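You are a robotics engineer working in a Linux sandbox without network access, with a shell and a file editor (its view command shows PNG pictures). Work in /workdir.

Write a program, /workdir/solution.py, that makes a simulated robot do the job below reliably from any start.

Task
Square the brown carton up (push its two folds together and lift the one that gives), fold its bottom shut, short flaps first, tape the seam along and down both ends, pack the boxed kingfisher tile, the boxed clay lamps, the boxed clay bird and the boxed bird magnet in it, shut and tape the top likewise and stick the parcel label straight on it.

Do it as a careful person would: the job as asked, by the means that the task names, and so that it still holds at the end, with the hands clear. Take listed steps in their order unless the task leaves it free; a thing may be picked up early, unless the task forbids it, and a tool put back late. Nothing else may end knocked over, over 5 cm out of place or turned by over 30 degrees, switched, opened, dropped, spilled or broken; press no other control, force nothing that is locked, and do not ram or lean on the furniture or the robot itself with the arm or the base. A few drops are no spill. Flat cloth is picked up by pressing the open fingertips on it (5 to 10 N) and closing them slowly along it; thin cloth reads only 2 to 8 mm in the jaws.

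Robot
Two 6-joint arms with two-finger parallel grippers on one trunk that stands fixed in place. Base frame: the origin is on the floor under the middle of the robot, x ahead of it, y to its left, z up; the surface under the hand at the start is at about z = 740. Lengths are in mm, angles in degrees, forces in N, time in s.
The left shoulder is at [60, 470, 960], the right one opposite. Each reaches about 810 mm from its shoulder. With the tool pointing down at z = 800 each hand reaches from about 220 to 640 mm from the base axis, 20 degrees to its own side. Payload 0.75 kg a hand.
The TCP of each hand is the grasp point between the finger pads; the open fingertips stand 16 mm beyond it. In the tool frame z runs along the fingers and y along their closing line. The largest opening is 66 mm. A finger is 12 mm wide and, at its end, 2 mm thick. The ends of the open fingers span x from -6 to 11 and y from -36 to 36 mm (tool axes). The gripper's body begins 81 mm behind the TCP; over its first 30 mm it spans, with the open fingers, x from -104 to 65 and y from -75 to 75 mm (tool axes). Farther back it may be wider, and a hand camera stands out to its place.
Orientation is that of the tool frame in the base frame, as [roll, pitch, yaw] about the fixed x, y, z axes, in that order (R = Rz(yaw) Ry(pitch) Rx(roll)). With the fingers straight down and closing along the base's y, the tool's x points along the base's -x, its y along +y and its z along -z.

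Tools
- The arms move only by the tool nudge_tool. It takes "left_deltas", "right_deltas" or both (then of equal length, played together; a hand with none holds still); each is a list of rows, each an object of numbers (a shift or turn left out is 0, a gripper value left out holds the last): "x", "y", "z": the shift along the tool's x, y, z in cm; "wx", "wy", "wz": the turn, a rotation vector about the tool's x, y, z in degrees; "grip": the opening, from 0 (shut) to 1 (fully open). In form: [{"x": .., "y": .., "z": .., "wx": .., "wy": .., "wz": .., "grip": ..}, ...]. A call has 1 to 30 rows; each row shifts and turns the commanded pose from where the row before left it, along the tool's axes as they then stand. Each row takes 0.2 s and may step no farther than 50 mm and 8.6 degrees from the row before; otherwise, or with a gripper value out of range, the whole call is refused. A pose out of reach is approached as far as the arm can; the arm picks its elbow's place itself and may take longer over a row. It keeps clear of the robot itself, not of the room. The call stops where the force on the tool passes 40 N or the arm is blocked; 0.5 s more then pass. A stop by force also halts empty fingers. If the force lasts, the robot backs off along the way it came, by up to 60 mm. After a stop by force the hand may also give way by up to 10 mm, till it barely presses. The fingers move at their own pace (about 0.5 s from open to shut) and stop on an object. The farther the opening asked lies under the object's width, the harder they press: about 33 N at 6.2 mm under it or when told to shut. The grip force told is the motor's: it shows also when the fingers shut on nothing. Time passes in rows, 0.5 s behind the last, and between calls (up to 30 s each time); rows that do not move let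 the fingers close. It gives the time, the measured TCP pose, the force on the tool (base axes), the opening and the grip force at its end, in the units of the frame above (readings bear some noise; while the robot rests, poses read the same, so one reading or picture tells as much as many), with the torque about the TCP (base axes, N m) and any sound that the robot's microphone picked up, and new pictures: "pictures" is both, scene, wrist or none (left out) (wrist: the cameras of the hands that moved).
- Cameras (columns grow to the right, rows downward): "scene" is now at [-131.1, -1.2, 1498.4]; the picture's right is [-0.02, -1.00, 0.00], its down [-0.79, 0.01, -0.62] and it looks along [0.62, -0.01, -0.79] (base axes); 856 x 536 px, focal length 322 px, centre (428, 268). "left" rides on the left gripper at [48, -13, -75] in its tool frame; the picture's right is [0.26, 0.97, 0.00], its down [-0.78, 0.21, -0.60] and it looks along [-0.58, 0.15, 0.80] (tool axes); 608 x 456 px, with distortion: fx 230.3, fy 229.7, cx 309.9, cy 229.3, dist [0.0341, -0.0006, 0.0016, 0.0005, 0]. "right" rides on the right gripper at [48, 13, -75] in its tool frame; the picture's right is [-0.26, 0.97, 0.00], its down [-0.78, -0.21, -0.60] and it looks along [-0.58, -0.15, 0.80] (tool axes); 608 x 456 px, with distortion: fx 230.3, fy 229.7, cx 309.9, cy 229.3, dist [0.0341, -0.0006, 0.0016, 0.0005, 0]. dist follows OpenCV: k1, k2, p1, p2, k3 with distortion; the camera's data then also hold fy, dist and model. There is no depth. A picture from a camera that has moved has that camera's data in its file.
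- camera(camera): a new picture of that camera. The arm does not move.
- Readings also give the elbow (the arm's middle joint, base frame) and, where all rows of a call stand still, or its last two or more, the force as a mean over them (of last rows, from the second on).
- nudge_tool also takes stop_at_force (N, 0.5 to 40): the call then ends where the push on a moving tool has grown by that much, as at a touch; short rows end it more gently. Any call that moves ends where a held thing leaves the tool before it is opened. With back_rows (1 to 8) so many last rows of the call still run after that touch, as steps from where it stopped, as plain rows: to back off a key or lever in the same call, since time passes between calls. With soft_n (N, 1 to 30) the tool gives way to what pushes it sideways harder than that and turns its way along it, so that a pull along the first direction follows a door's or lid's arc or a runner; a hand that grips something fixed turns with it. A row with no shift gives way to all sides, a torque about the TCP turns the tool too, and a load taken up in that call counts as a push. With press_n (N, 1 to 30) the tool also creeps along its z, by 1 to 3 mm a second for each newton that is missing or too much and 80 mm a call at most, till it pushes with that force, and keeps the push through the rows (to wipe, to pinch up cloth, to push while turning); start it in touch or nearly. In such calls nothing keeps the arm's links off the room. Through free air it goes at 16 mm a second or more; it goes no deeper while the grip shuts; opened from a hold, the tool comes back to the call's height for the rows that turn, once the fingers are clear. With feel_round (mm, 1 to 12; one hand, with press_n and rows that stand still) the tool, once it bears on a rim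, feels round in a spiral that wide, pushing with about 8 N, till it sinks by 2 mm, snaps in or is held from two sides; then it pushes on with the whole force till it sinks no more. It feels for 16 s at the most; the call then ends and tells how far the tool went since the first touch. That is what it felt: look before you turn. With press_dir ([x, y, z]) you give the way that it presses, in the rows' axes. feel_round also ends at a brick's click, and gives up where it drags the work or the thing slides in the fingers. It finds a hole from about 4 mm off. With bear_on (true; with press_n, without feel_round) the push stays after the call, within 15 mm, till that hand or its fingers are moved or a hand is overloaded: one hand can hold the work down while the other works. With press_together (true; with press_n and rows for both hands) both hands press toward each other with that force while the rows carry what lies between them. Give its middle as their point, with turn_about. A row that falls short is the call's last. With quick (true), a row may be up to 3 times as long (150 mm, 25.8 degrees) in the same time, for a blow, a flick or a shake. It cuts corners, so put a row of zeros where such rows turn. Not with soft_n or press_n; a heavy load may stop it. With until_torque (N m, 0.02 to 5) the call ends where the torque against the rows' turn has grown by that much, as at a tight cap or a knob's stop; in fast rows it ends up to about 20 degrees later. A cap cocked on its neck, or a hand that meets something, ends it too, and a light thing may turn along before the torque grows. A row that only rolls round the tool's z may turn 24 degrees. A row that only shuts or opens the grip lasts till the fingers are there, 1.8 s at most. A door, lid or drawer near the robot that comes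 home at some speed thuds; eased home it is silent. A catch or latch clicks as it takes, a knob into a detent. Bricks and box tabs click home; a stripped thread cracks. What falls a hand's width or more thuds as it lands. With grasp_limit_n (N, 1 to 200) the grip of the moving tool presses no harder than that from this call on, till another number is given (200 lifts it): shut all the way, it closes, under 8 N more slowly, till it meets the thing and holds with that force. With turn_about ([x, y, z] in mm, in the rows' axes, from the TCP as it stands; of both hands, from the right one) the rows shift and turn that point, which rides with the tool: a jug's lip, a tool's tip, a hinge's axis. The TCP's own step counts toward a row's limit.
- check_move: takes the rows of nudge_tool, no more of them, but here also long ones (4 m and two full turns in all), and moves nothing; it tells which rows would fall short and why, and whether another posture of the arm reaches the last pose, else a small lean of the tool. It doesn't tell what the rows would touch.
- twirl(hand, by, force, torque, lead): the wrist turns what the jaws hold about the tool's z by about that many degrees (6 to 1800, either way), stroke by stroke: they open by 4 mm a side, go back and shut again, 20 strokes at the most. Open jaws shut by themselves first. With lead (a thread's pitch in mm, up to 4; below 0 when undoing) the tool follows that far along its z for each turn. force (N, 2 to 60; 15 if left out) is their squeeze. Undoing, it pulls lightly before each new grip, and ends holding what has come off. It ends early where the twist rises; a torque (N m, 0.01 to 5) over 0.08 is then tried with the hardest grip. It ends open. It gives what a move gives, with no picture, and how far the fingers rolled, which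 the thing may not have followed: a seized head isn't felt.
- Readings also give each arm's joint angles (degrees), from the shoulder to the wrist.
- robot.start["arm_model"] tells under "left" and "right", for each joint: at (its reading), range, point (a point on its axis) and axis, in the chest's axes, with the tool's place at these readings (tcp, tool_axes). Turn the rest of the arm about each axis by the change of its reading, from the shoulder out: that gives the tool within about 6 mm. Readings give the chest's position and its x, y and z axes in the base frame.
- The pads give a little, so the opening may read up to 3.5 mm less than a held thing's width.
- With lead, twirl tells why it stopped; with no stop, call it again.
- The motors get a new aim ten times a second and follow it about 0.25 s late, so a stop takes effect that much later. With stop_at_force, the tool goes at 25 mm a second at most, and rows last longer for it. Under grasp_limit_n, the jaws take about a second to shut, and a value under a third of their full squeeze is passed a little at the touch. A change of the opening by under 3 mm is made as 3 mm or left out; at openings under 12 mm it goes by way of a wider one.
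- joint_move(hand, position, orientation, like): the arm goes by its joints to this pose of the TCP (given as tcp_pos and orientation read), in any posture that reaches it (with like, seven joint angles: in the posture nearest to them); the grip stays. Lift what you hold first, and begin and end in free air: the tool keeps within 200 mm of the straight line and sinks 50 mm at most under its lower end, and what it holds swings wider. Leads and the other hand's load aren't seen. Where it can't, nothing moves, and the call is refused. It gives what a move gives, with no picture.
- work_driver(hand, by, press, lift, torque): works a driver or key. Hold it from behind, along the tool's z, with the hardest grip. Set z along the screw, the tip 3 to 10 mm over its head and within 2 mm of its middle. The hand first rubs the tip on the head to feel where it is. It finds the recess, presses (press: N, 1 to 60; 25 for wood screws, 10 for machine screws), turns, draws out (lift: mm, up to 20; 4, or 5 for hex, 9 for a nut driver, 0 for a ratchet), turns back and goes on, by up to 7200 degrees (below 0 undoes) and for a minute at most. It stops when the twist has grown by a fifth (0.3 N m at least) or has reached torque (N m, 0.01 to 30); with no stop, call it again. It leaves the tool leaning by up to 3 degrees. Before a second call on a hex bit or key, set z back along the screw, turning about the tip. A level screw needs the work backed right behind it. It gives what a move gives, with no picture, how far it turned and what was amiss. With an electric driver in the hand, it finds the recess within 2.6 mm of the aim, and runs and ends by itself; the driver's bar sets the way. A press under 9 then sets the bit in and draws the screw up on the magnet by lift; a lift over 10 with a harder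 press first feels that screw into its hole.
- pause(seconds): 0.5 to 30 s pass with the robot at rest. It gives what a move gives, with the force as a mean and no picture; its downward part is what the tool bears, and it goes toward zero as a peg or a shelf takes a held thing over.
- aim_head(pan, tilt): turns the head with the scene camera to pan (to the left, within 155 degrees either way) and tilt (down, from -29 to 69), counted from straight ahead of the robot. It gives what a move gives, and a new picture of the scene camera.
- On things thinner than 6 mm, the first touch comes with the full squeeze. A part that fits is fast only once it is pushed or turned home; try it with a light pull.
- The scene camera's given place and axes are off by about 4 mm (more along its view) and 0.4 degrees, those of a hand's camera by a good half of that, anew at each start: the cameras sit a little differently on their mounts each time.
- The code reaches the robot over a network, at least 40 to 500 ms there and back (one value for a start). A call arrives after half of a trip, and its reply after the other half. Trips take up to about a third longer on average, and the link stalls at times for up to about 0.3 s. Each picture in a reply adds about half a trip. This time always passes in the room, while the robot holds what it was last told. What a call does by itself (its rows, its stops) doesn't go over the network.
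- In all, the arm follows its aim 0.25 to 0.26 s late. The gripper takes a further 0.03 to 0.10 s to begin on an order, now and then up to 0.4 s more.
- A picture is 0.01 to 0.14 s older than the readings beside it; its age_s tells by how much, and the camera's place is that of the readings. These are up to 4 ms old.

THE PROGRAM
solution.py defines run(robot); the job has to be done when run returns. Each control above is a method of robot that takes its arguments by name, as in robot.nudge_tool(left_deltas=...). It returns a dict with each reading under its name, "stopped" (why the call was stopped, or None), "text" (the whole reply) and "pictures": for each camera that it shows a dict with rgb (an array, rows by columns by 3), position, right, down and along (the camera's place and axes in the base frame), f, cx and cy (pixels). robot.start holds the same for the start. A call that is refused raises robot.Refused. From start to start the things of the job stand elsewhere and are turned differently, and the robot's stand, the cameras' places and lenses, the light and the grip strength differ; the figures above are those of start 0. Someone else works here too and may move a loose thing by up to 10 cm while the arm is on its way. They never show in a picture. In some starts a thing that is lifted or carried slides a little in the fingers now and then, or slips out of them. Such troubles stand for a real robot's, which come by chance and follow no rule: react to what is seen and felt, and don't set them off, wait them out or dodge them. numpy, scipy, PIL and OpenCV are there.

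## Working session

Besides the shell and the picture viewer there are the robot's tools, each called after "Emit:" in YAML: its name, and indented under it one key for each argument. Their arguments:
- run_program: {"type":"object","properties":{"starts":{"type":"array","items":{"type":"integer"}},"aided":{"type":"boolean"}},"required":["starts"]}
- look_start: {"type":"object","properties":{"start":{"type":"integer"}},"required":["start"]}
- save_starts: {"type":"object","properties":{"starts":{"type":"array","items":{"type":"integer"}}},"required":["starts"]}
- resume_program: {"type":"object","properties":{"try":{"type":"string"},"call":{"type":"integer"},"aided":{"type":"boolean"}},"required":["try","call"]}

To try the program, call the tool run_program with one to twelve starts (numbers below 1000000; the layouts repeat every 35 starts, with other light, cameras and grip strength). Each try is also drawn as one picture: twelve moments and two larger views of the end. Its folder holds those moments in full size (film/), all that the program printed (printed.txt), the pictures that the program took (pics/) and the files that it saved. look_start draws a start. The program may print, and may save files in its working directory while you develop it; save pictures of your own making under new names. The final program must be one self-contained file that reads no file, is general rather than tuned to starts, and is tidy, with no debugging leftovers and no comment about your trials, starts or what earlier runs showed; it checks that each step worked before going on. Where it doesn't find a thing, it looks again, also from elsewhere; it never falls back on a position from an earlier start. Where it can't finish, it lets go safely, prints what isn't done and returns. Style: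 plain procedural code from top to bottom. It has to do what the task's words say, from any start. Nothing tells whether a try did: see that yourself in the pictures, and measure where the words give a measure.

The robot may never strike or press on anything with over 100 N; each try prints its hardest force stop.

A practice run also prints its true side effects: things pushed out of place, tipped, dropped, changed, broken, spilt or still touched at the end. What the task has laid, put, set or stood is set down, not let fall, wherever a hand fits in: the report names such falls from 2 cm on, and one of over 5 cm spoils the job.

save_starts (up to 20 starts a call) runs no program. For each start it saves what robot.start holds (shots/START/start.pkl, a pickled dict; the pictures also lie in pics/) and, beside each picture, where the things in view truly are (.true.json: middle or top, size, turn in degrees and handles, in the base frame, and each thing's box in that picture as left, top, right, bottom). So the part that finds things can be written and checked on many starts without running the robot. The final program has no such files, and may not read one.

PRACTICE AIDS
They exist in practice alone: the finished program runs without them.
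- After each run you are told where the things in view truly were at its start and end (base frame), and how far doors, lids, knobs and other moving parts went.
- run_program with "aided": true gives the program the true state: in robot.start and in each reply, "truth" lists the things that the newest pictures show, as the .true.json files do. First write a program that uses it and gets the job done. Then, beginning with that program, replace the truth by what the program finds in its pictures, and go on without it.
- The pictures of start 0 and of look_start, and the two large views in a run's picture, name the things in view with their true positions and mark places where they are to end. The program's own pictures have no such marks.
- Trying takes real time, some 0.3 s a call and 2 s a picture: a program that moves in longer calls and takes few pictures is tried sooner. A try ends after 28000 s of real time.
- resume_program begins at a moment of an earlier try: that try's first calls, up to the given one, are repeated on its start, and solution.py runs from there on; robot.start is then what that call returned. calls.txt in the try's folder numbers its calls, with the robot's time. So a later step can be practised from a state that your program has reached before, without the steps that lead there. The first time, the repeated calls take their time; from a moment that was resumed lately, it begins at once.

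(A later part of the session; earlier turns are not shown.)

View /workdir/runs/090_start1012/film.png

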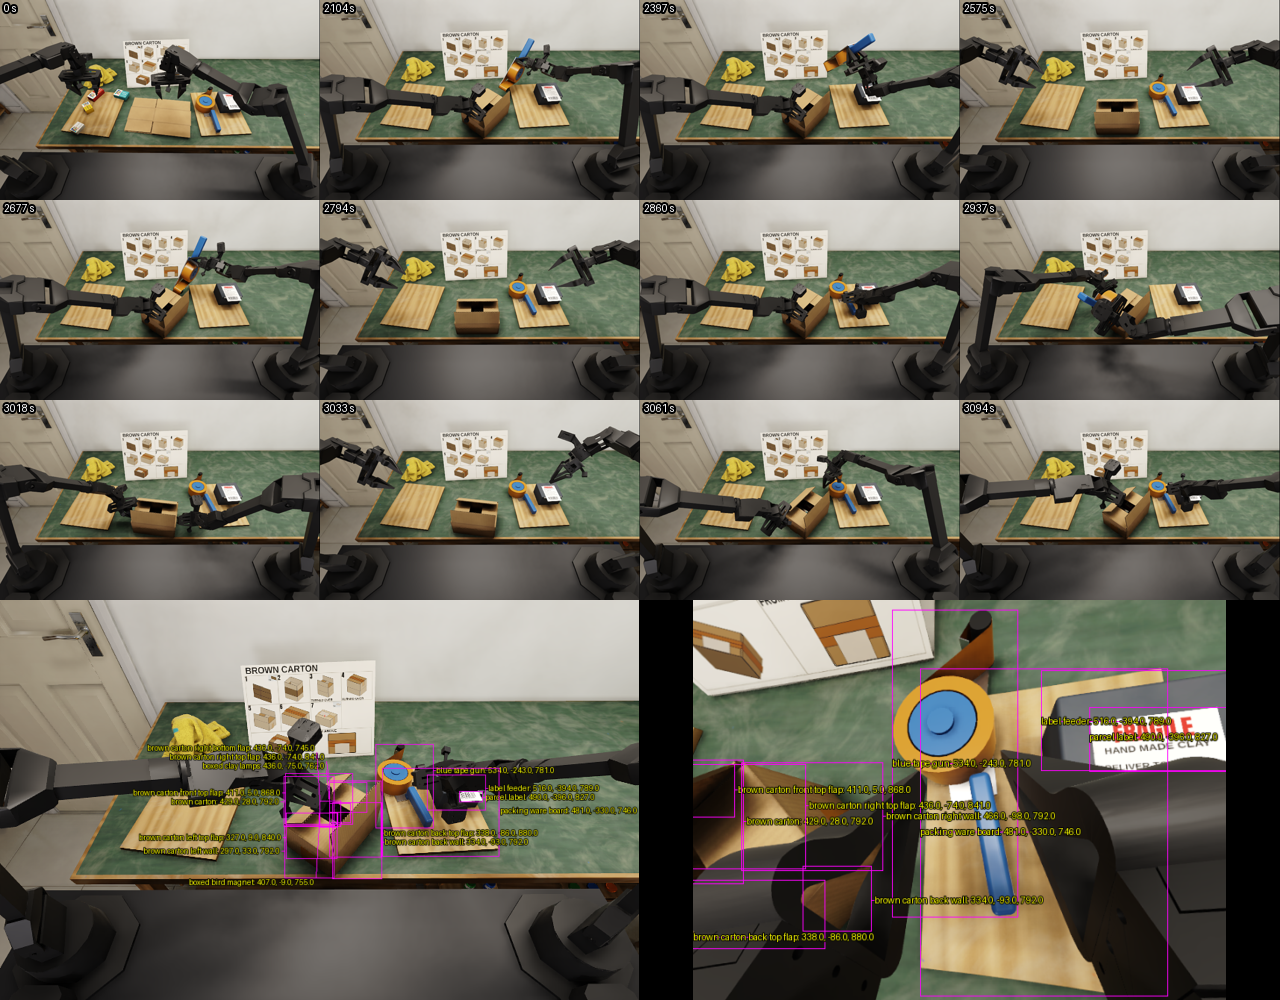

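View /workdir/tmp/s4.png

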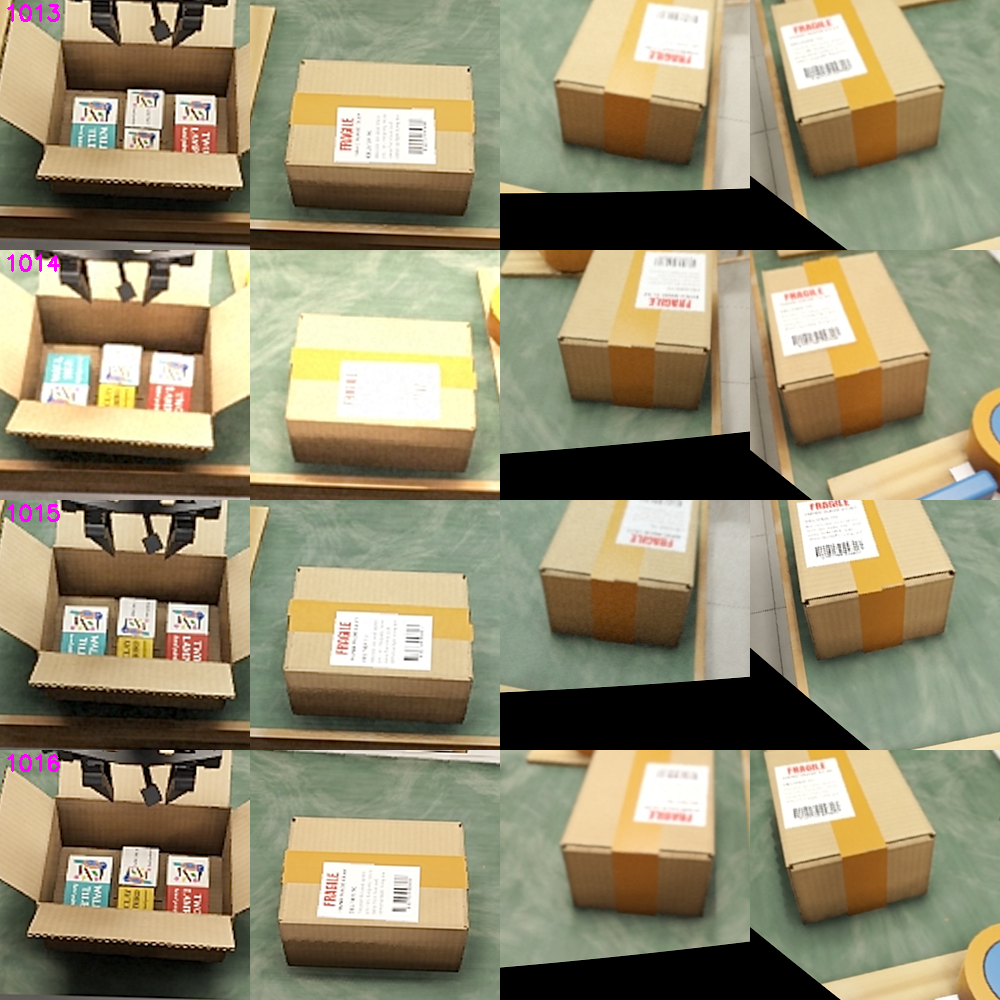

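View /workdir/tmp/s5.png

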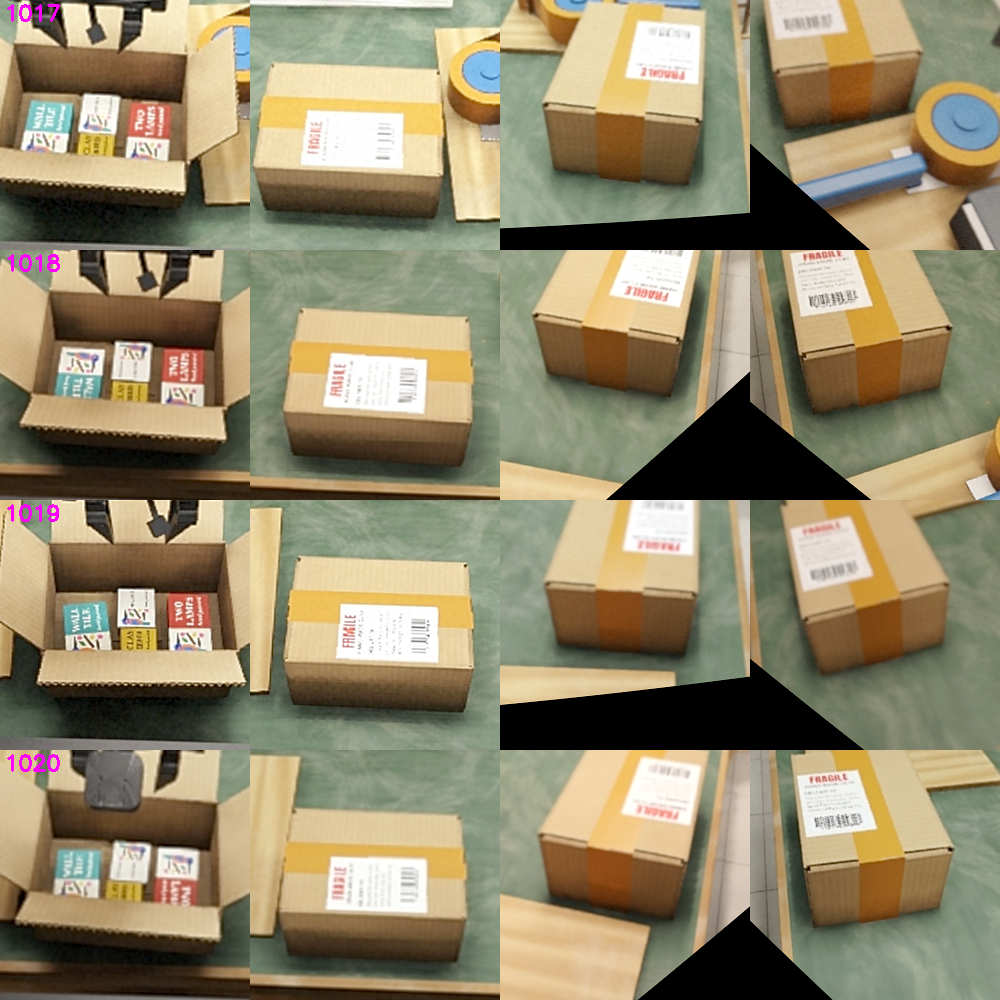

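View /workdir/tmp/s6.png

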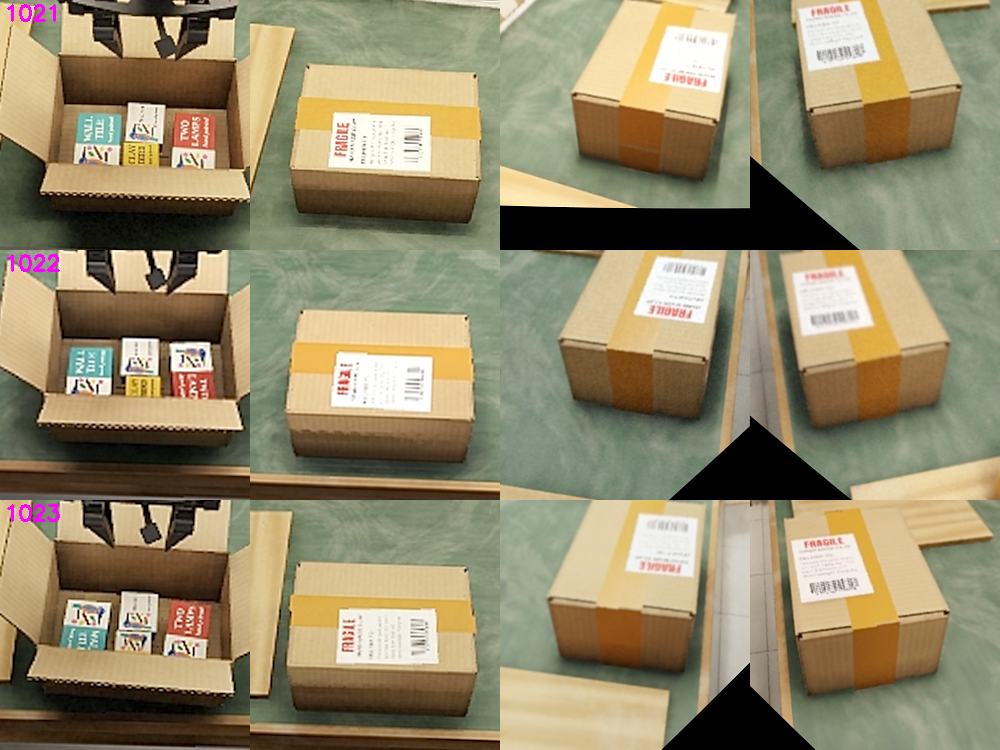

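```bash
cd /workdir && cat src/f_run.py && sed -n 1,470p src/e_steps.py | cut -c1-200 | head -c 29000
```

```text
# ---------------------------------------------------------------- the job

def square_up():
    if NOW.box.stance == "sleeve":
        pinned = NOW.box.shear < 10
        if pinned:
            open_carton()
        stand_carton(pinned)


def turn_over():
    if NOW.box.stance == "bottom up":
        roll_carton("on its side")
    if NOW.box.stance == "on its side":
        roll_carton("upright")
    if NOW.box.stance != "upright":
        raise Failed("the carton did not turn over")


def open_top():
    if min(NOW.box.flaps[:2]) > -20:
        shift_carton(pack_place(), -90, 0.6)
    within_reach(splay_flaps)


def label_parcel():
    if ARM["right"].holds is None:
        take_label()
    stick_label()


def check_label():
    if not label_is_straight():
        NOW.flaws.append("stick the label on straight")


def recover():
    """After a mishap: see what the hands still hold, draw them clear, put the gun back, and find the things again."""
    left, right, tips = ARM["left"], ARM["right"], {hand: where(hand, TIP) for hand in HANDS}
    good = left.holds if left.holds and not holds_good(left.holds) else None
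    gun = right.holds == "gun" and opening("right") < 15
    for hand, lost in zip(HANDS, (good, gun)):
        if lost:
            ARM[hand].holds, ARM[hand].load = None, 0.0
        if ARM[hand].holds is None and opening(hand) > 1:
            jaws(**{hand: opening(hand) + 20})
    rise(*HANDS)
    if right.holds == "gun":
        return_gun()
    if good:
        find_fallen(good, tips["left"])
    if gun:
        find_fallen_gun(tips["right"])
    if hasattr(NOW, "goods"):
        find_carton_anew([hand for hand in HANDS if ARM[hand].holds is None])


def attempt(step, *arguments):
    """Do a step. If it goes wrong, recover and take it up from what is seen then."""
    for mishaps in range(5):
        try:
            if mishaps:
                recover()
            return step(*arguments)
        except Failed:
            log("MISHAP", sys.exc_info()[1]);trouble()  # DEV
            play({hand: [joints(hand)] for hand in HANDS}, push={hand: 0 * Z for hand in HANDS})  # both hands let up together
            if mishaps == 4:
                raise


def let_go():
    """Lay what the hands hold back where it was taken."""
    for hand in HANDS:
        try:
            rise(hand)
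            if ARM[hand].holds == "gun":
                return_gun()
            elif ARM[hand].holds:
                over, there = ARM[hand].taken
                travel(**{hand: over})
                go(**{hand: there}, speed=50)
                jaws(**{hand: opening(hand) + 10})
                rise(hand)
        except Failed as reason:
            print("The", hand, "hand could not be cleared:", reason)


JOB = ([("find the things", lambda: find_all(survey())), ("square the carton up", square_up), ("fold the bottom shut", fold_flaps),
        ("tape the bottom", lambda: tape_seam(roll_place())), ("turn the carton over", turn_over), ("open the top", open_top)]
       + [("pack the boxed " + name, pack, name) for name in GOODS]
       + [("fold the top shut", fold_flaps), ("tape the top", lambda: tape_seam(work_place())), ("stick the label on", label_parcel),
          ("look the label over", check_label)])


def run(robot):
    wake(robot)
    NOW.flaws, undone = [], [name for name, *_ in JOB]
    try:
        for name, *step in JOB:
            attempt(*step)
            undone.remove(name)
    except Exception as reason:  # whatever ends the job, the hands let go safely
        print("Stopped:", reason)
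        let_go()
    if NOW.flaws + undone:
        print("Not done:", ", ".join(NOW.flaws + undone))


# ---------------------------------------------------------------- closing in

def close_in(hover, find, within=6):
    """Hover at a thing and look again from there, till it lies where it was last seen. Gives what hovering gave."""
    for _ in range(5):
        result, postures = hover(), [ARM[hand].q for hand in HANDS]
        if find() < within:
            return result if all(ARM[hand].q is q for hand, q in zip(HANDS, postures)) else hover()
    raise Failed("a thing would not keep still")


def begin_both(options, route, enough, own=None):
    """Choose a route about the carton for each hand, and go with shut fingers to where they begin."""
    def hover():
        chosen = {hand: roomiest(hand, options, lambda option: route(hand, option), enough, clear_of=loose_points()) for hand in HANDS}
        travel(*[chosen[hand][1] for hand in HANDS], grip={"left": 0, "right": 0})
        return chosen

    for hand in HANDS:
        ARM[hand].push_at = own(hand) if own else TIP
    routes = {hand: route(hand, option) for hand, (_, _, option) in close_in(hover, find_carton, 10).items()}
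    both(routes, 0, rest=0)
    return routes


# ---------------------------------------------------------------- squaring up

CORNER, EDGE = np.array([6, 0, 16.0]), np.array([0, -33, 16.0])  # of the shut left fingertips, of the open right one


def fold_stop(out, up, tilt=20):
    """The left hand's pose with its shut fingertips beside the left fold."""
    c, e, n = sleeve()
    return at(c - e * (105 + out) - n * 35 + Z * up, tool(e * sin(tilt) - Z * cos(tilt), x=e), CORNER)


def fold_lifter(out, up, angle=2):
    """The right hand's pose with one fingertip at the right fold, which first rises from the elbow: the shoulder bears the push."""
    c, e, n = sleeve()
    point = c + e * (105 + out + 150 * cos(angle)) - n * 35 + Z * (up + 150 * (sin(angle) - sin(2)))
    tilt, sway = np.interp(angle, [10, 80], [18, 45]), np.interp(angle, [2, 10, 25], [-2, 3, 0])
    return at(point, turn(unit(cross(Z, point - SHOULDER["right"])) * sway) @ tool(-e * sin(tilt) - Z * cos(tilt), x=-n), EDGE)


def dragged(hand, angle, shift=0):
    """The flat carton as it lies when a hand has dragged its end round by an angle, and so far to the left."""
    c, e, _ = sleeve()
    return carton_state(c + (e - rot_z(-angle) @ e) * (75 - 108 * MIRROR[hand]) - e * shift, NOW.box.az - angle, "sleeve", 2)


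def drag_needed(hand, spare):
    """How far the flat carton has to turn and shift for the right hand to clear the gun and its board, or the left one the robot."""
    box, states = NOW.box, [dragged(hand, angle) for angle in range(25)]
    roll = np.array([NOW.gun.middle + rot_z(NOW.gun.az) @ [39 + 55 * cos(a), 7.5 + 55 * sin(a), 28] for a in range(0, 360, 10)])
    for angle, NOW.box in enumerate(states):
        if NOW.box.az < -106 or spare < (fold_stop(0, 0)[0][0] - 392 if hand == "left" else hand_clearance(fold_lifter(7, 0), 66, roll)):
            break
    (c, e, n), NOW.box = sleeve(), box
    return angle, max(0, 13 + spare - off_board(c + e * 255 - n * 35)) * (hand == "right")


def drag_flat(hand, *drag):
    """Turn and shift the flat carton by dragging one end along under the fingertips."""
    (c, e, n), side = sleeve(), MIRROR[hand]
    ARM[hand].push_at = TIP
    log("drag", "%s%d,%.0f" % (hand[0], *drag))  # DEV

    def on_carton(up, angle=0, shift=0):
        along = rot_z(-angle) @ e * side
        point = c + e * (75 - 108 * side - shift) + along * 258 - n * 35 + Z * (up + 10 + side)
        return at(point, leaning(along, 18, 45 + 45 * side))

    travel(**{hand: roomiest(hand, (130, 100), lambda high: [on_carton(high), on_carton(0)], 5)[1]}, grip={hand: 0})
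    go(**{hand: on_carton(65)})
    if find_flat() < 10:
        go(**{hand: on_carton(13)})
        go(**{hand: on_carton(0)}, speed=30, push={hand: -Z * 7})
        go(**{hand: on_carton(0, *drag)}, speed=35, push={hand: unit(on_carton(0, *drag)[0] - on_carton(0)[0]) * 4 - Z * 7}, rest=3)
        go(**{hand: on_carton(20, *drag)}, push={hand: 0 * Z}, speed=60, rest=0)
        go(**{hand: on_carton(110, *drag)})
        NOW.box = dragged(hand, *drag)
        find_flat()


def hover_at_folds():
    """Bring the hands over the folds."""
    for hand in HANDS * 2:
        if any(drag_needed(hand, 3)):
            drag_flat(hand, *drag_needed(hand, 10))
    high, low = (fold_stop(8, 150), fold_lifter(8, 150)), (fold_stop(-10, 60), fold_lifter(6, 75))
    travel(*[roomiest(hand, [0], lambda _: [a, b])[1] for hand, a, b in zip(HANDS, high, low)], grip={"left": 0, "right": 66})
    go(*low)


def open_carton():
    """Push the two folds together, lift the right one till the walls stand, and pin the carton down by that fold."""
    def stop(out, up=0, angle=0):
        return fold_stop(out, floor + up, np.interp(angle, [45, 70], [20, 28]))

    def span():
        return np.linalg.norm((where("right", EDGE) - where("left", CORNER)) @ np.column_stack([e, Z]))

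    def raise_wall(angle, push, **options):
        go(stop(0.5, 0, angle), fold_lifter(0.5, asked, angle), speed=np.interp(angle, [2, 25], [20, 50]),
           push={"left": e * push - min(push, 5) * Z, "right": -(e * cos(angle) + Z * sin(angle)) * push}, **options)

    close_in(hover_at_folds, find_flat)
    ARM["left"].push_at, ARM["right"].push_at = CORNER, EDGE
    (_, e, _), floor = sleeve(), 4.1

    # Feel for the table with both hands. The left one first edges a good aside that stands too near its fold.
    crowded = hand_clearance(fold_stop(6, floor), 0, loose_points()) < 8
    if crowded:
        go(left=[stop(-32, 19), stop(36, 19)], speed=50)
    go([stop(-10, 17), stop(6, 15)], fold_lifter(7, 18), speed=80, rest=0)
    go(stop(6, -6), fold_lifter(6, -5), speed=25, rest=3)
    felt, table = where("left", CORNER)[2] - TABLE, where("right", EDGE)[2] - TABLE - 0.8
    log("table %.1f %.1f" % (felt - floor, table), bool(crowded), force("left")[2], force("right")[2])  # DEV
    if max(felt - floor, table) > 6.5:
        if felt - floor > 6.5:  # the carton lies too near the goods' board
            rise(*HANDS)
            drag_flat("left", 0, -20)
        raise Failed("the fingertips did not get down beside the folds")
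    NOW.edge_height = asked = np.clip(NOW.edge_height or table + FOLD_EDGE, table + 7, table + 11)
    floor = felt
    go(stop(6), fold_lifter(8, asked + 4), speed=30, rest=0)
    go(left=stop(-2), speed=20, push={"left": -2 * Z})
    NOW.box.middle = NOW.box.middle + e * max(0, (where("left", CORNER) - NOW.box.middle) @ e + 107)

    # The right fingertip has to meet the fold's edge: lower it lifts the whole carton, higher it slips over.
    for _ in range(7):
        go(stop(1), fold_lifter(6, asked + 4), push={"left": -2 * Z, "right": 0 * Z}, speed=30, rest=1)
        for push in (3, 8):
            raise_wall(2, push)
            height, slipped = where("right", EDGE)[2] - TABLE, span() < 356
            if slipped:
                NOW.edge_height = min(max(height - 4, table + 5), NOW.edge_height)
            wrong = 3 if slipped else height - NOW.edge_height
            if not -2.5 < wrong < 2:
                break
        log("edge off %.1f s%.1f" % (wrong, span()))  # DEV
        if -1.8 < wrong < 1:
            break
        asked -= 0.7 * np.clip(wrong, -3, 3)
    for push in (16, 19, 22, 24, 26):
        if span() < 353:
            NOW.edge_height -= 1
            raise Failed("a fingertip slipped over its fold")
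        raise_wall(2, push)
        if (force("right") - force("left")) @ e > 54 or force("right") @ e > 31:
            break

    flat = span()
    for angle, share in ((5, 1), (8, 0.9), (11, 0.8), (16, 0.7), (25, 0.55)):
        raise_wall(angle, push * share)
    log("span %.1f -> %.1f push %d" % (flat, span(), push))  # DEV
    if not 2.2 < flat - span() < 16:
        for angle in (16, 8, 2):
            raise_wall(angle, 6)
        NOW.edge_height += 1.3 if flat - span() < 8 else -0.7
        raise Failed("the fold did not give")
    for angle, push in ((35, 8), (50, 5), (65, 4), (77, 5), (85, 11)):
        raise_wall(angle, push)
    go(stop(14, 14, 90), fold_lifter(0.5, asked, 89), push={"left": 0 * Z, "right": -e * 1.5 - Z * 11}, speed=30)
    go(left=[stop(30, 46, 90), stop(60, 156, 90)], speed=100)
    NOW.box.shear = 90


def flap_grip():
    """Where the left bottom flap of the lying carton is pinched."""
    c, e, n = sleeve()
    return c - e * 105 + 75 * (e * cos(NOW.box.shear) + Z * sin(NOW.box.shear)) - n * 100.5 + Z * 3.5


def find_pinched(point):
    """Find the lying carton whose flap is pinched at a point, which holds its walls square."""
    _, e, n = sleeve()
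    NOW.box.middle, NOW.box.shear = np.r_[(point + e * 105 + n * 100.5)[:2], TABLE], 90
    find_sleeve()


def pin_sleeve(point):
    """Press the right fingertip down on the upper right edge of the carton that is pinched at a point."""
    ARM["right"].push_at = EDGE
    find_pinched(point)
    poses = [fold_lifter(-4, FOLD_EDGE + up, NOW.box.shear) for up in (100, 55, 0)]
    travel(right=roomiest("right", [0], lambda _: poses)[1], grip={"right": 66})
    go(right=poses[1])
    go(right=poses[2], speed=35, push={"right": -Z * 11})


def stand_carton(pinned):
    """Pinch the left bottom flap, overbend the creases while the right hand pins the carton, and stand it bottom up."""
    ARM["left"].push_at = np.zeros(3)
    goal = np.r_[work_place(), 963.5]

    def pinching(e, pitch):
        n = cross(Z, e)
        return tool(n * cos(pitch) - Z * sin(pitch), x=-Z * cos(pitch) - n * sin(pitch))

    def flip(hand, pitch, point):
        """From the pinch up and round to the work place; the right jaws let their flap turn."""
        e, middle, poses = sleeve()[1], point + sleeve()[1] * LONG, []
        for share in np.linspace(0, 1, 10):
            side = rot_z(wrap(-90 - NOW.box.az) * share) @ e
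            place = middle + (goal - middle) * share + Z * (40 - 25 * share + 45 * sin(180 * share))
            turned = min(share / 0.88, 1) * min(90, 127 - pitch) if hand == "left" else np.interp(share, [0, 0.88, 1], [0, 24, 38])
            poses.append((place + side * LONG * MIRROR[hand], pinching(side, pitch + turned)))
        return poses

    def route(hand, pitch, point):
        e = sleeve()[1]
        place, rotation = point + e * LONG * (1 + MIRROR[hand]), pinching(e, pitch)
        back = place - sleeve()[2] * 54
        return [(back + e * 30 * MIRROR[hand] + Z * 90, rotation), (back + Z * 52, rotation), (place, rotation)] + flip(hand, pitch, point)

    find_sleeve()
    _, first, pitch = roomiest("left", (35, 40, 45, 30), lambda pitch: route("left", pitch, flap_grip()), 12)
    travel(left=first, grip={"left": 66})
    for tries_left in (2, 1, 0):
        close_in(lambda: go(left=route("left", pitch, flap_grip())[1], grip={"left": 66}), find_sleeve, 12)
        point, e = flap_grip(), sleeve()[1]
        go(left=route("left", pitch, point)[2], speed=60)
        settle("left", own=np.zeros(3), within=2)
        jaws(20, left=0)
        if 0.3 < opening("left") < 9:
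            break
        jaws(left=66)
        if not tries_left:
            raise Failed("the left hand missed the flap")
    if not pinned:
        pin_sleeve(point)
    arc = [(point + 210 * (Z * sin(a) + e * (1 - cos(a))), pinching(e, pitch)) for a in np.linspace(0, 48, 7)]
    go(arc[1:], aim("right"), speed=100, push={"right": -4 * Z})
    call("pause", seconds=8)
    go(arc[-2::-1], shifted("right", Z * 30 + e * 25), speed=100, push={"right": 0 * Z})
    point = point + e * max(8, (point + e * 2 * LONG)[1] - 80)
    go(left=(point, pinching(e, pitch)), speed=60)
    ARM["right"].push_at = np.zeros(3)
    find_pinched(point)
    right, first, _ = roomiest("right", (35, 42, 50, 58), lambda pitch: route("right", pitch, point), 12)
    travel(right=first, grip={"right": 66})
    go(right=right[1])
    go(right=right[2], speed=60)
    jaws(5, right=0)
    go(flip("left", pitch, point), right[3:], speed=120, spin=30)
    go(*[[shifted(hand, -Z * 12), shifted(hand, X * 16 - Z * 14)] for hand in HANDS], speed=40)
    jaws(left=30, right=30)
    go(*[(aim(hand)[0] + Z * 58 - X * 20, turn(-Y * 10) @ aim(hand)[1]) for hand in HANDS])
    NOW.box = carton_state(work_place() + [40, 0], -88, "bottom up", 86)
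    find_stood()


# ---------------------------------------------------------------- the flaps

def lead_in(angle, up=42):
    """Places (out, up) from a flap's hinge for a fingertip that gets under the splayed flap and raises it."""
    if angle > -8:
        return [(25, up)]
    return [(FLAP * sin(-angle) + 22, FLAP * cos(angle) - 16)] + [(FLAP * sin(-a) + 7, FLAP * cos(a) - 16) for a in np.linspace(angle, -10, 3)]


def fold_short_flaps(farthest, seconds):
    """Fold both short flaps deep into the carton and hold them, so that they stay down."""
    def route(hand, sway):
        (top, e, m), lead = lid(), lead_in(min(NOW.box.flaps[:2]))
        out = e * MIRROR[hand]

        def pose(x, z, angle=0):
            rotation = turn(e * (sway + np.interp(angle, [90, 150], [0, 9 - sway]))) @ leaning(out, np.interp(angle, [95, 150], [25, 1]), 90 * MIRROR[hand])
            return at(top + out * (LONG + x) + Z * (z - 5.75) + m * 8, rotation)

        arc = np.r_[np.linspace(0, farthest, 11), np.linspace(farthest, 60, 6)[1:]]
        return ([pose(lead[0][0], 110)] + [pose(*place) for place in lead]
                + [pose(4 * cos(a) - 42 * sin(a), 42 * cos(a) + 2 * sin(a), a) for a in arc] + [pose(-10, 110)])

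    routes = begin_both((0, 8, -8), route, 10)
    both(routes, 1, speed=120)
    both(routes, 2, -6, speed=70)
    call("pause", seconds=seconds)
    both(routes, -6, 99, speed=90)
    NOW.box.flaps[:2], NOW.box.shear = 86, np.clip(NOW.box.shear, 87.5, 92.5)
    find_flaps(0, 1)


def fold_long_flaps(seconds):
    """Fold both long flaps over the short ones and hold them; they spring back about half way.

    The hands push against each other. If one flap is already down, its hand first pins the carton by it.
    """
    def route(hand, option):
        (top, e, m), lead = lid(), lead_in(min(NOW.box.flaps[2:]), 67)
        side, out = e * MIRROR[hand], -m * MIRROR[hand]
        arc = [(a, np.interp(a, [0, 16, 60], [67, 66, 48])) for a in np.r_[np.linspace(0, 94, 7), 70, 50, 30]]
        places = [(lead[0][0], 105)] + lead + [(5 * cos(a) - r * sin(a), r * cos(a) + 5 * sin(a)) for a, r in arc] + [(0, 105)]
        return [at(top - e * 20 - side * 3 + out * (WIDE + x) + Z * (z - 1.75), leaning(rot_z(option[0]) @ side, option[1])) for x, z in places]

    routes = begin_both([(0, 43), (10, 43), (-10, 43), (0, 50), (20, 45), (-20, 45)], route, 15)
    both(routes, 1, speed=120)
    if max(NOW.box.flaps[2:]) > 30:
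        for hand in HANDS[::1 if NOW.box.flaps[2] > NOW.box.flaps[3] else -1]:
            go(**{hand: routes[hand][2:-4]}, speed=60)
            go(**{hand: routes[hand][-5]}, push={hand: -Z * 8})
    else:
        both(routes, 2, -4, speed=60)
    call("pause", seconds=seconds)
    both(routes, -4, push={hand: 0 * Z for hand in HANDS}, speed=60, rest=0)
    both(routes, -3, 99, speed=80)
    NOW.box.flaps[2:], NOW.box.shear = 48, 90
    find_flaps(2, 3)


def within_reach(step, *arguments):
    """Do a step where the carton stands or, if the hands can't, at the work place."""
    try:
        step(*arguments)
    except OutOfReach:
        shift_carton(work_place(), -90, 0.5)
        step(*arguments)


def fold_flaps():
    """Short flaps first, again if they rise too far for the long ones to pass; then the long ones."""
    for farthest, seconds in ((152, 12), (156, 20), (160, 28)):
        if min(NOW.box.flaps[:2]) < 82 and max(NOW.box.flaps[2:]) < 25:
            within_reach(fold_short_flaps, farthest, seconds)
    if min(NOW.box.flaps[:2]) < 75:
        raise Failed("the short flaps would not stay folded")
    for seconds in (10, 20, 28):
        if min(NOW.box.flaps[2:]) < 40:
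            within_reach(fold_long_flaps, seconds)
    if min(NOW.box.flaps[2:]) < 35:
        raise Failed("the long flaps would not stay folded")


def splay_flaps():
    """Bend the four top flaps outward, out of the gripper's way."""
    def route(hand, sway):
        (top, e, m), poses = lid(), []
        side = e * MIRROR[hand]
        out, half, farthest = (side, LONG, 80) if short else (-m * MIRROR[hand], WIDE, 105)
        for a in np.r_[-18, np.linspace(0, farthest, 7)]:
            tilt = np.interp(a, [0, farthest], [5, 15] if short else [28, 15])
            rotation = leaning(rot_z(sway) @ side, tilt, 90 * MIRROR[hand] * short - sway)
            poses.append(at(top - e * 30 * (not short) + out * (half + 55 * sin(a) - 5 * cos(a)) + Z * (55 * cos(a) + 3 * sin(a) - 1.75 - 4 * short), rotation))
        return [(poses[0][0] + Z * 55, poses[0][1])] + poses + [(poses[-1][0] + Z * 105 + side * 20, poses[-1][1])]

    for short, pair in ((True, [0, 1]), (False, [2, 3])) * 2:
        if max(NOW.box.flaps[pair]) > -25:
            routes = begin_both((0, 20, -20, 40, -40), route, 10)
            both(routes, 1, speed=100)
            both(routes, 2, -1, speed=70)
            call("pause", seconds=2)
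            both(routes, -1, speed=90)
            NOW.box.flaps[pair] = -35 if short else -42
            find_flaps(*pair)


# ---------------------------------------------------------------- moving the carton

def clasping(hand, point, e, sway, tilt, out):
    """The pose that lays the back of the shut fingers against a wall that lies so far out from a point in the carton."""
    side = e * MIRROR[hand]
    return at(point + side * out, turn(e * sway) @ leaning(side, tilt, 90 * MIRROR[hand]), finger_back(hand))


def finger_back(hand):
    return TIP + Y * 2 * MIRROR[hand]


def squeeze(az, newtons):
    return {hand: rot_z(az) @ X * -MIRROR[hand] * newtons for hand in HANDS}


def carry_clasped(stations, options, landed, newtons, half=LONG):
    """Clasp two walls and carry the carton through what stations() lists: (point, azimuth from wall to wall, roll about that line).

    Then the carton is as `landed` says. If it follows a fingertip that has dug into the card, that one is prised out.
    """
    def pose(hand, option, station, out=0, up=0):
        return clasping(hand, station[0] + Z * up, rot_z(station[1]) @ X, option[0] + station[2], option[1], half + out)

    def route(hand, option):
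        way = stations()
        places = [(way[0], 45, 60), (way[0], 14)] + [(station,) for station in way] + [(way[-1], 20), (way[-1], 45, 60)]
        return [pose(hand, option, *place) for place in places]

    def prising(hand):
        ways = [[routes[hand][-3]] + [pose(hand, (sway, 12), last, out) for out in (5, 22)] for sway in range(-45, 46, 15)]
        ways.sort(key=lambda way: np.linalg.norm(way[0][1] - way[1][1]))
        return next((way for way in ways if room(hand, way)[0] > 6), routes[hand][-3:])

    routes, push = begin_both(options, route, 18, finger_back), 3
    first, *_, last = stations()
    both(routes, 1)
    for _ in range(2):  # hands that stop short of their aims press the harder
        both(routes, 2, speed=25, push=squeeze(first[1], push))
        push = np.clip(newtons + 0.55 * (miss("left") - miss("right")) @ rot_z(first[1]) @ X, -4, 14)
    both(routes, 3, -2, speed=70, spin=22, push=squeeze(last[1], push), rest=3)
    both(routes, -2, speed=60, push=squeeze(0, 0))
    vars(NOW.box).update(landed)
    find_carton(movable=())
    log("clasp push %.1f drift %.1f" % (push, (NOW.box.middle - last[0]) @ rot_z(last[1]) @ X))  # DEV
    if abs((NOW.box.middle - last[0]) @ rot_z(last[1]) @ X) > 10:
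        ways = {hand: prising(hand) for hand in HANDS}
        both(ways, 0, speed=40, push=squeeze(last[1], push - 1.5))
        both(ways, 1, speed=40)
        both(ways, 2, speed=40, push=squeeze(0, 0))
        vars(NOW.box).update(landed)
    both(routes, -1)


def shove_carton(place):
    """Bring the carton nearer to a place with one hand: by the inside of a wall if it is open, else from behind."""
    (top, e, m), faces, things, is_open = lid(), dotted(carton_faces(NOW.box), 10), loose_points(), max(NOW.box.flaps) < 20
    way, half = max(((e, LONG), (-e, LONG), (m, WIDE), (-m, WIDE)), key=lambda side: side[0][:2] @ (place - top[:2]))
    gap, start = way[:2] @ (place - top[:2]), top + way * (half - 32 if is_open else -half - 32)
    best = (3, None, None, None)
    for depth, az, tilt, roll in itertools.product((28, 10, -8) if is_open else (32,), range(0, 360, 30), (10, 25, 40), (0, 90, -90)):
        poses = [at(start + way * ahead + Z * (up - depth), leaning(rot_z(az) @ X, tilt, roll))
                 for ahead, up in ((0, 130), (0, 65), (0, 0), (gap + 22, 0), (gap, 0), (gap, 130))]
        for hand in HANDS:
            if best[0] < 15 and ARM[hand].holds is None and min(hand_clearance(pose, 0, faces) for pose in poses[:3]) > 6:
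                best = max(best, (*room(hand, poses, things), hand, poses), key=lambda plan: plan[0])
    _, first, hand, poses = best
    if hand is None:
        raise OutOfReach("the carton is out of reach")
    ARM[hand].push_at = TIP
    travel(**{h: first if h == hand else lookout(h, top) for h in HANDS}, grip={hand: 0})
    go(**{hand: poses[1:]}, speed=60)
    NOW.box.middle = NOW.box.middle + way * gap


def carry_level(place, az, tilts, half=LONG):
    """Carry the standing carton to a place and a heading by its end walls, or by its long ones."""
    box, quarter = NOW.box, 90 * (half == WIDE)

    def stations():
        start, height, lift = box.middle[:2], lid()[0][2] - 42, 20 * (box.stance == "bottom up")
        between = [(start + (place - start) * share, box.az + (az - box.az) * share) for share in np.linspace(0, 1, 5)]
        way = [(start, box.az, 0)] + [(beside_board(point, heading, 10), heading, lift) for point, heading in between] + [(place, az, 0)]
        return [(np.r_[point, height + up], heading + quarter, 0) for point, heading, up in way]

    options = [(sway, tilt) for tilt in tilts for sway in (0, 15, -15, 30, -30, 45, -45)]
    carry_clasped(stations, options, {"middle": np.r_[place, TABLE], "az": az}, 7.5 if NOW.packed else 4.7, half)


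def shift_carton(place, az, slack=1):
    """Bring the standing carton to a place and a heading, unless it is about there. Splayed flaps leave no room to clasp it."""
    box = NOW.box
    splayed = min(box.flaps[:2]) < -20
    for _ in range(5):
        gap = np.linalg.norm(box.middle[:2] - place)
        if gap < 25 and splayed or gap < 20 * slack and abs(box.az - az) < 7 * slack:
            return
        try:
            carry_level(place, az, () if splayed else (21, 27, 35) if min(box.flaps[:2]) > 60 else (42, 48, 37))
            slack *= 1.5
        except OutOfReach:
            shove_carton(place if splayed else work_place())
        find_carton([hand for hand in HANDS if ARM[hand].holds is None])
    raise Failed("the carton could not be moved")


def turn_round():
    """Turn the shut carton till its other end is to the right."""
    place = np.array([tape_place()[0][0], work_place()[1]])
    shift_carton(place, -135)
```

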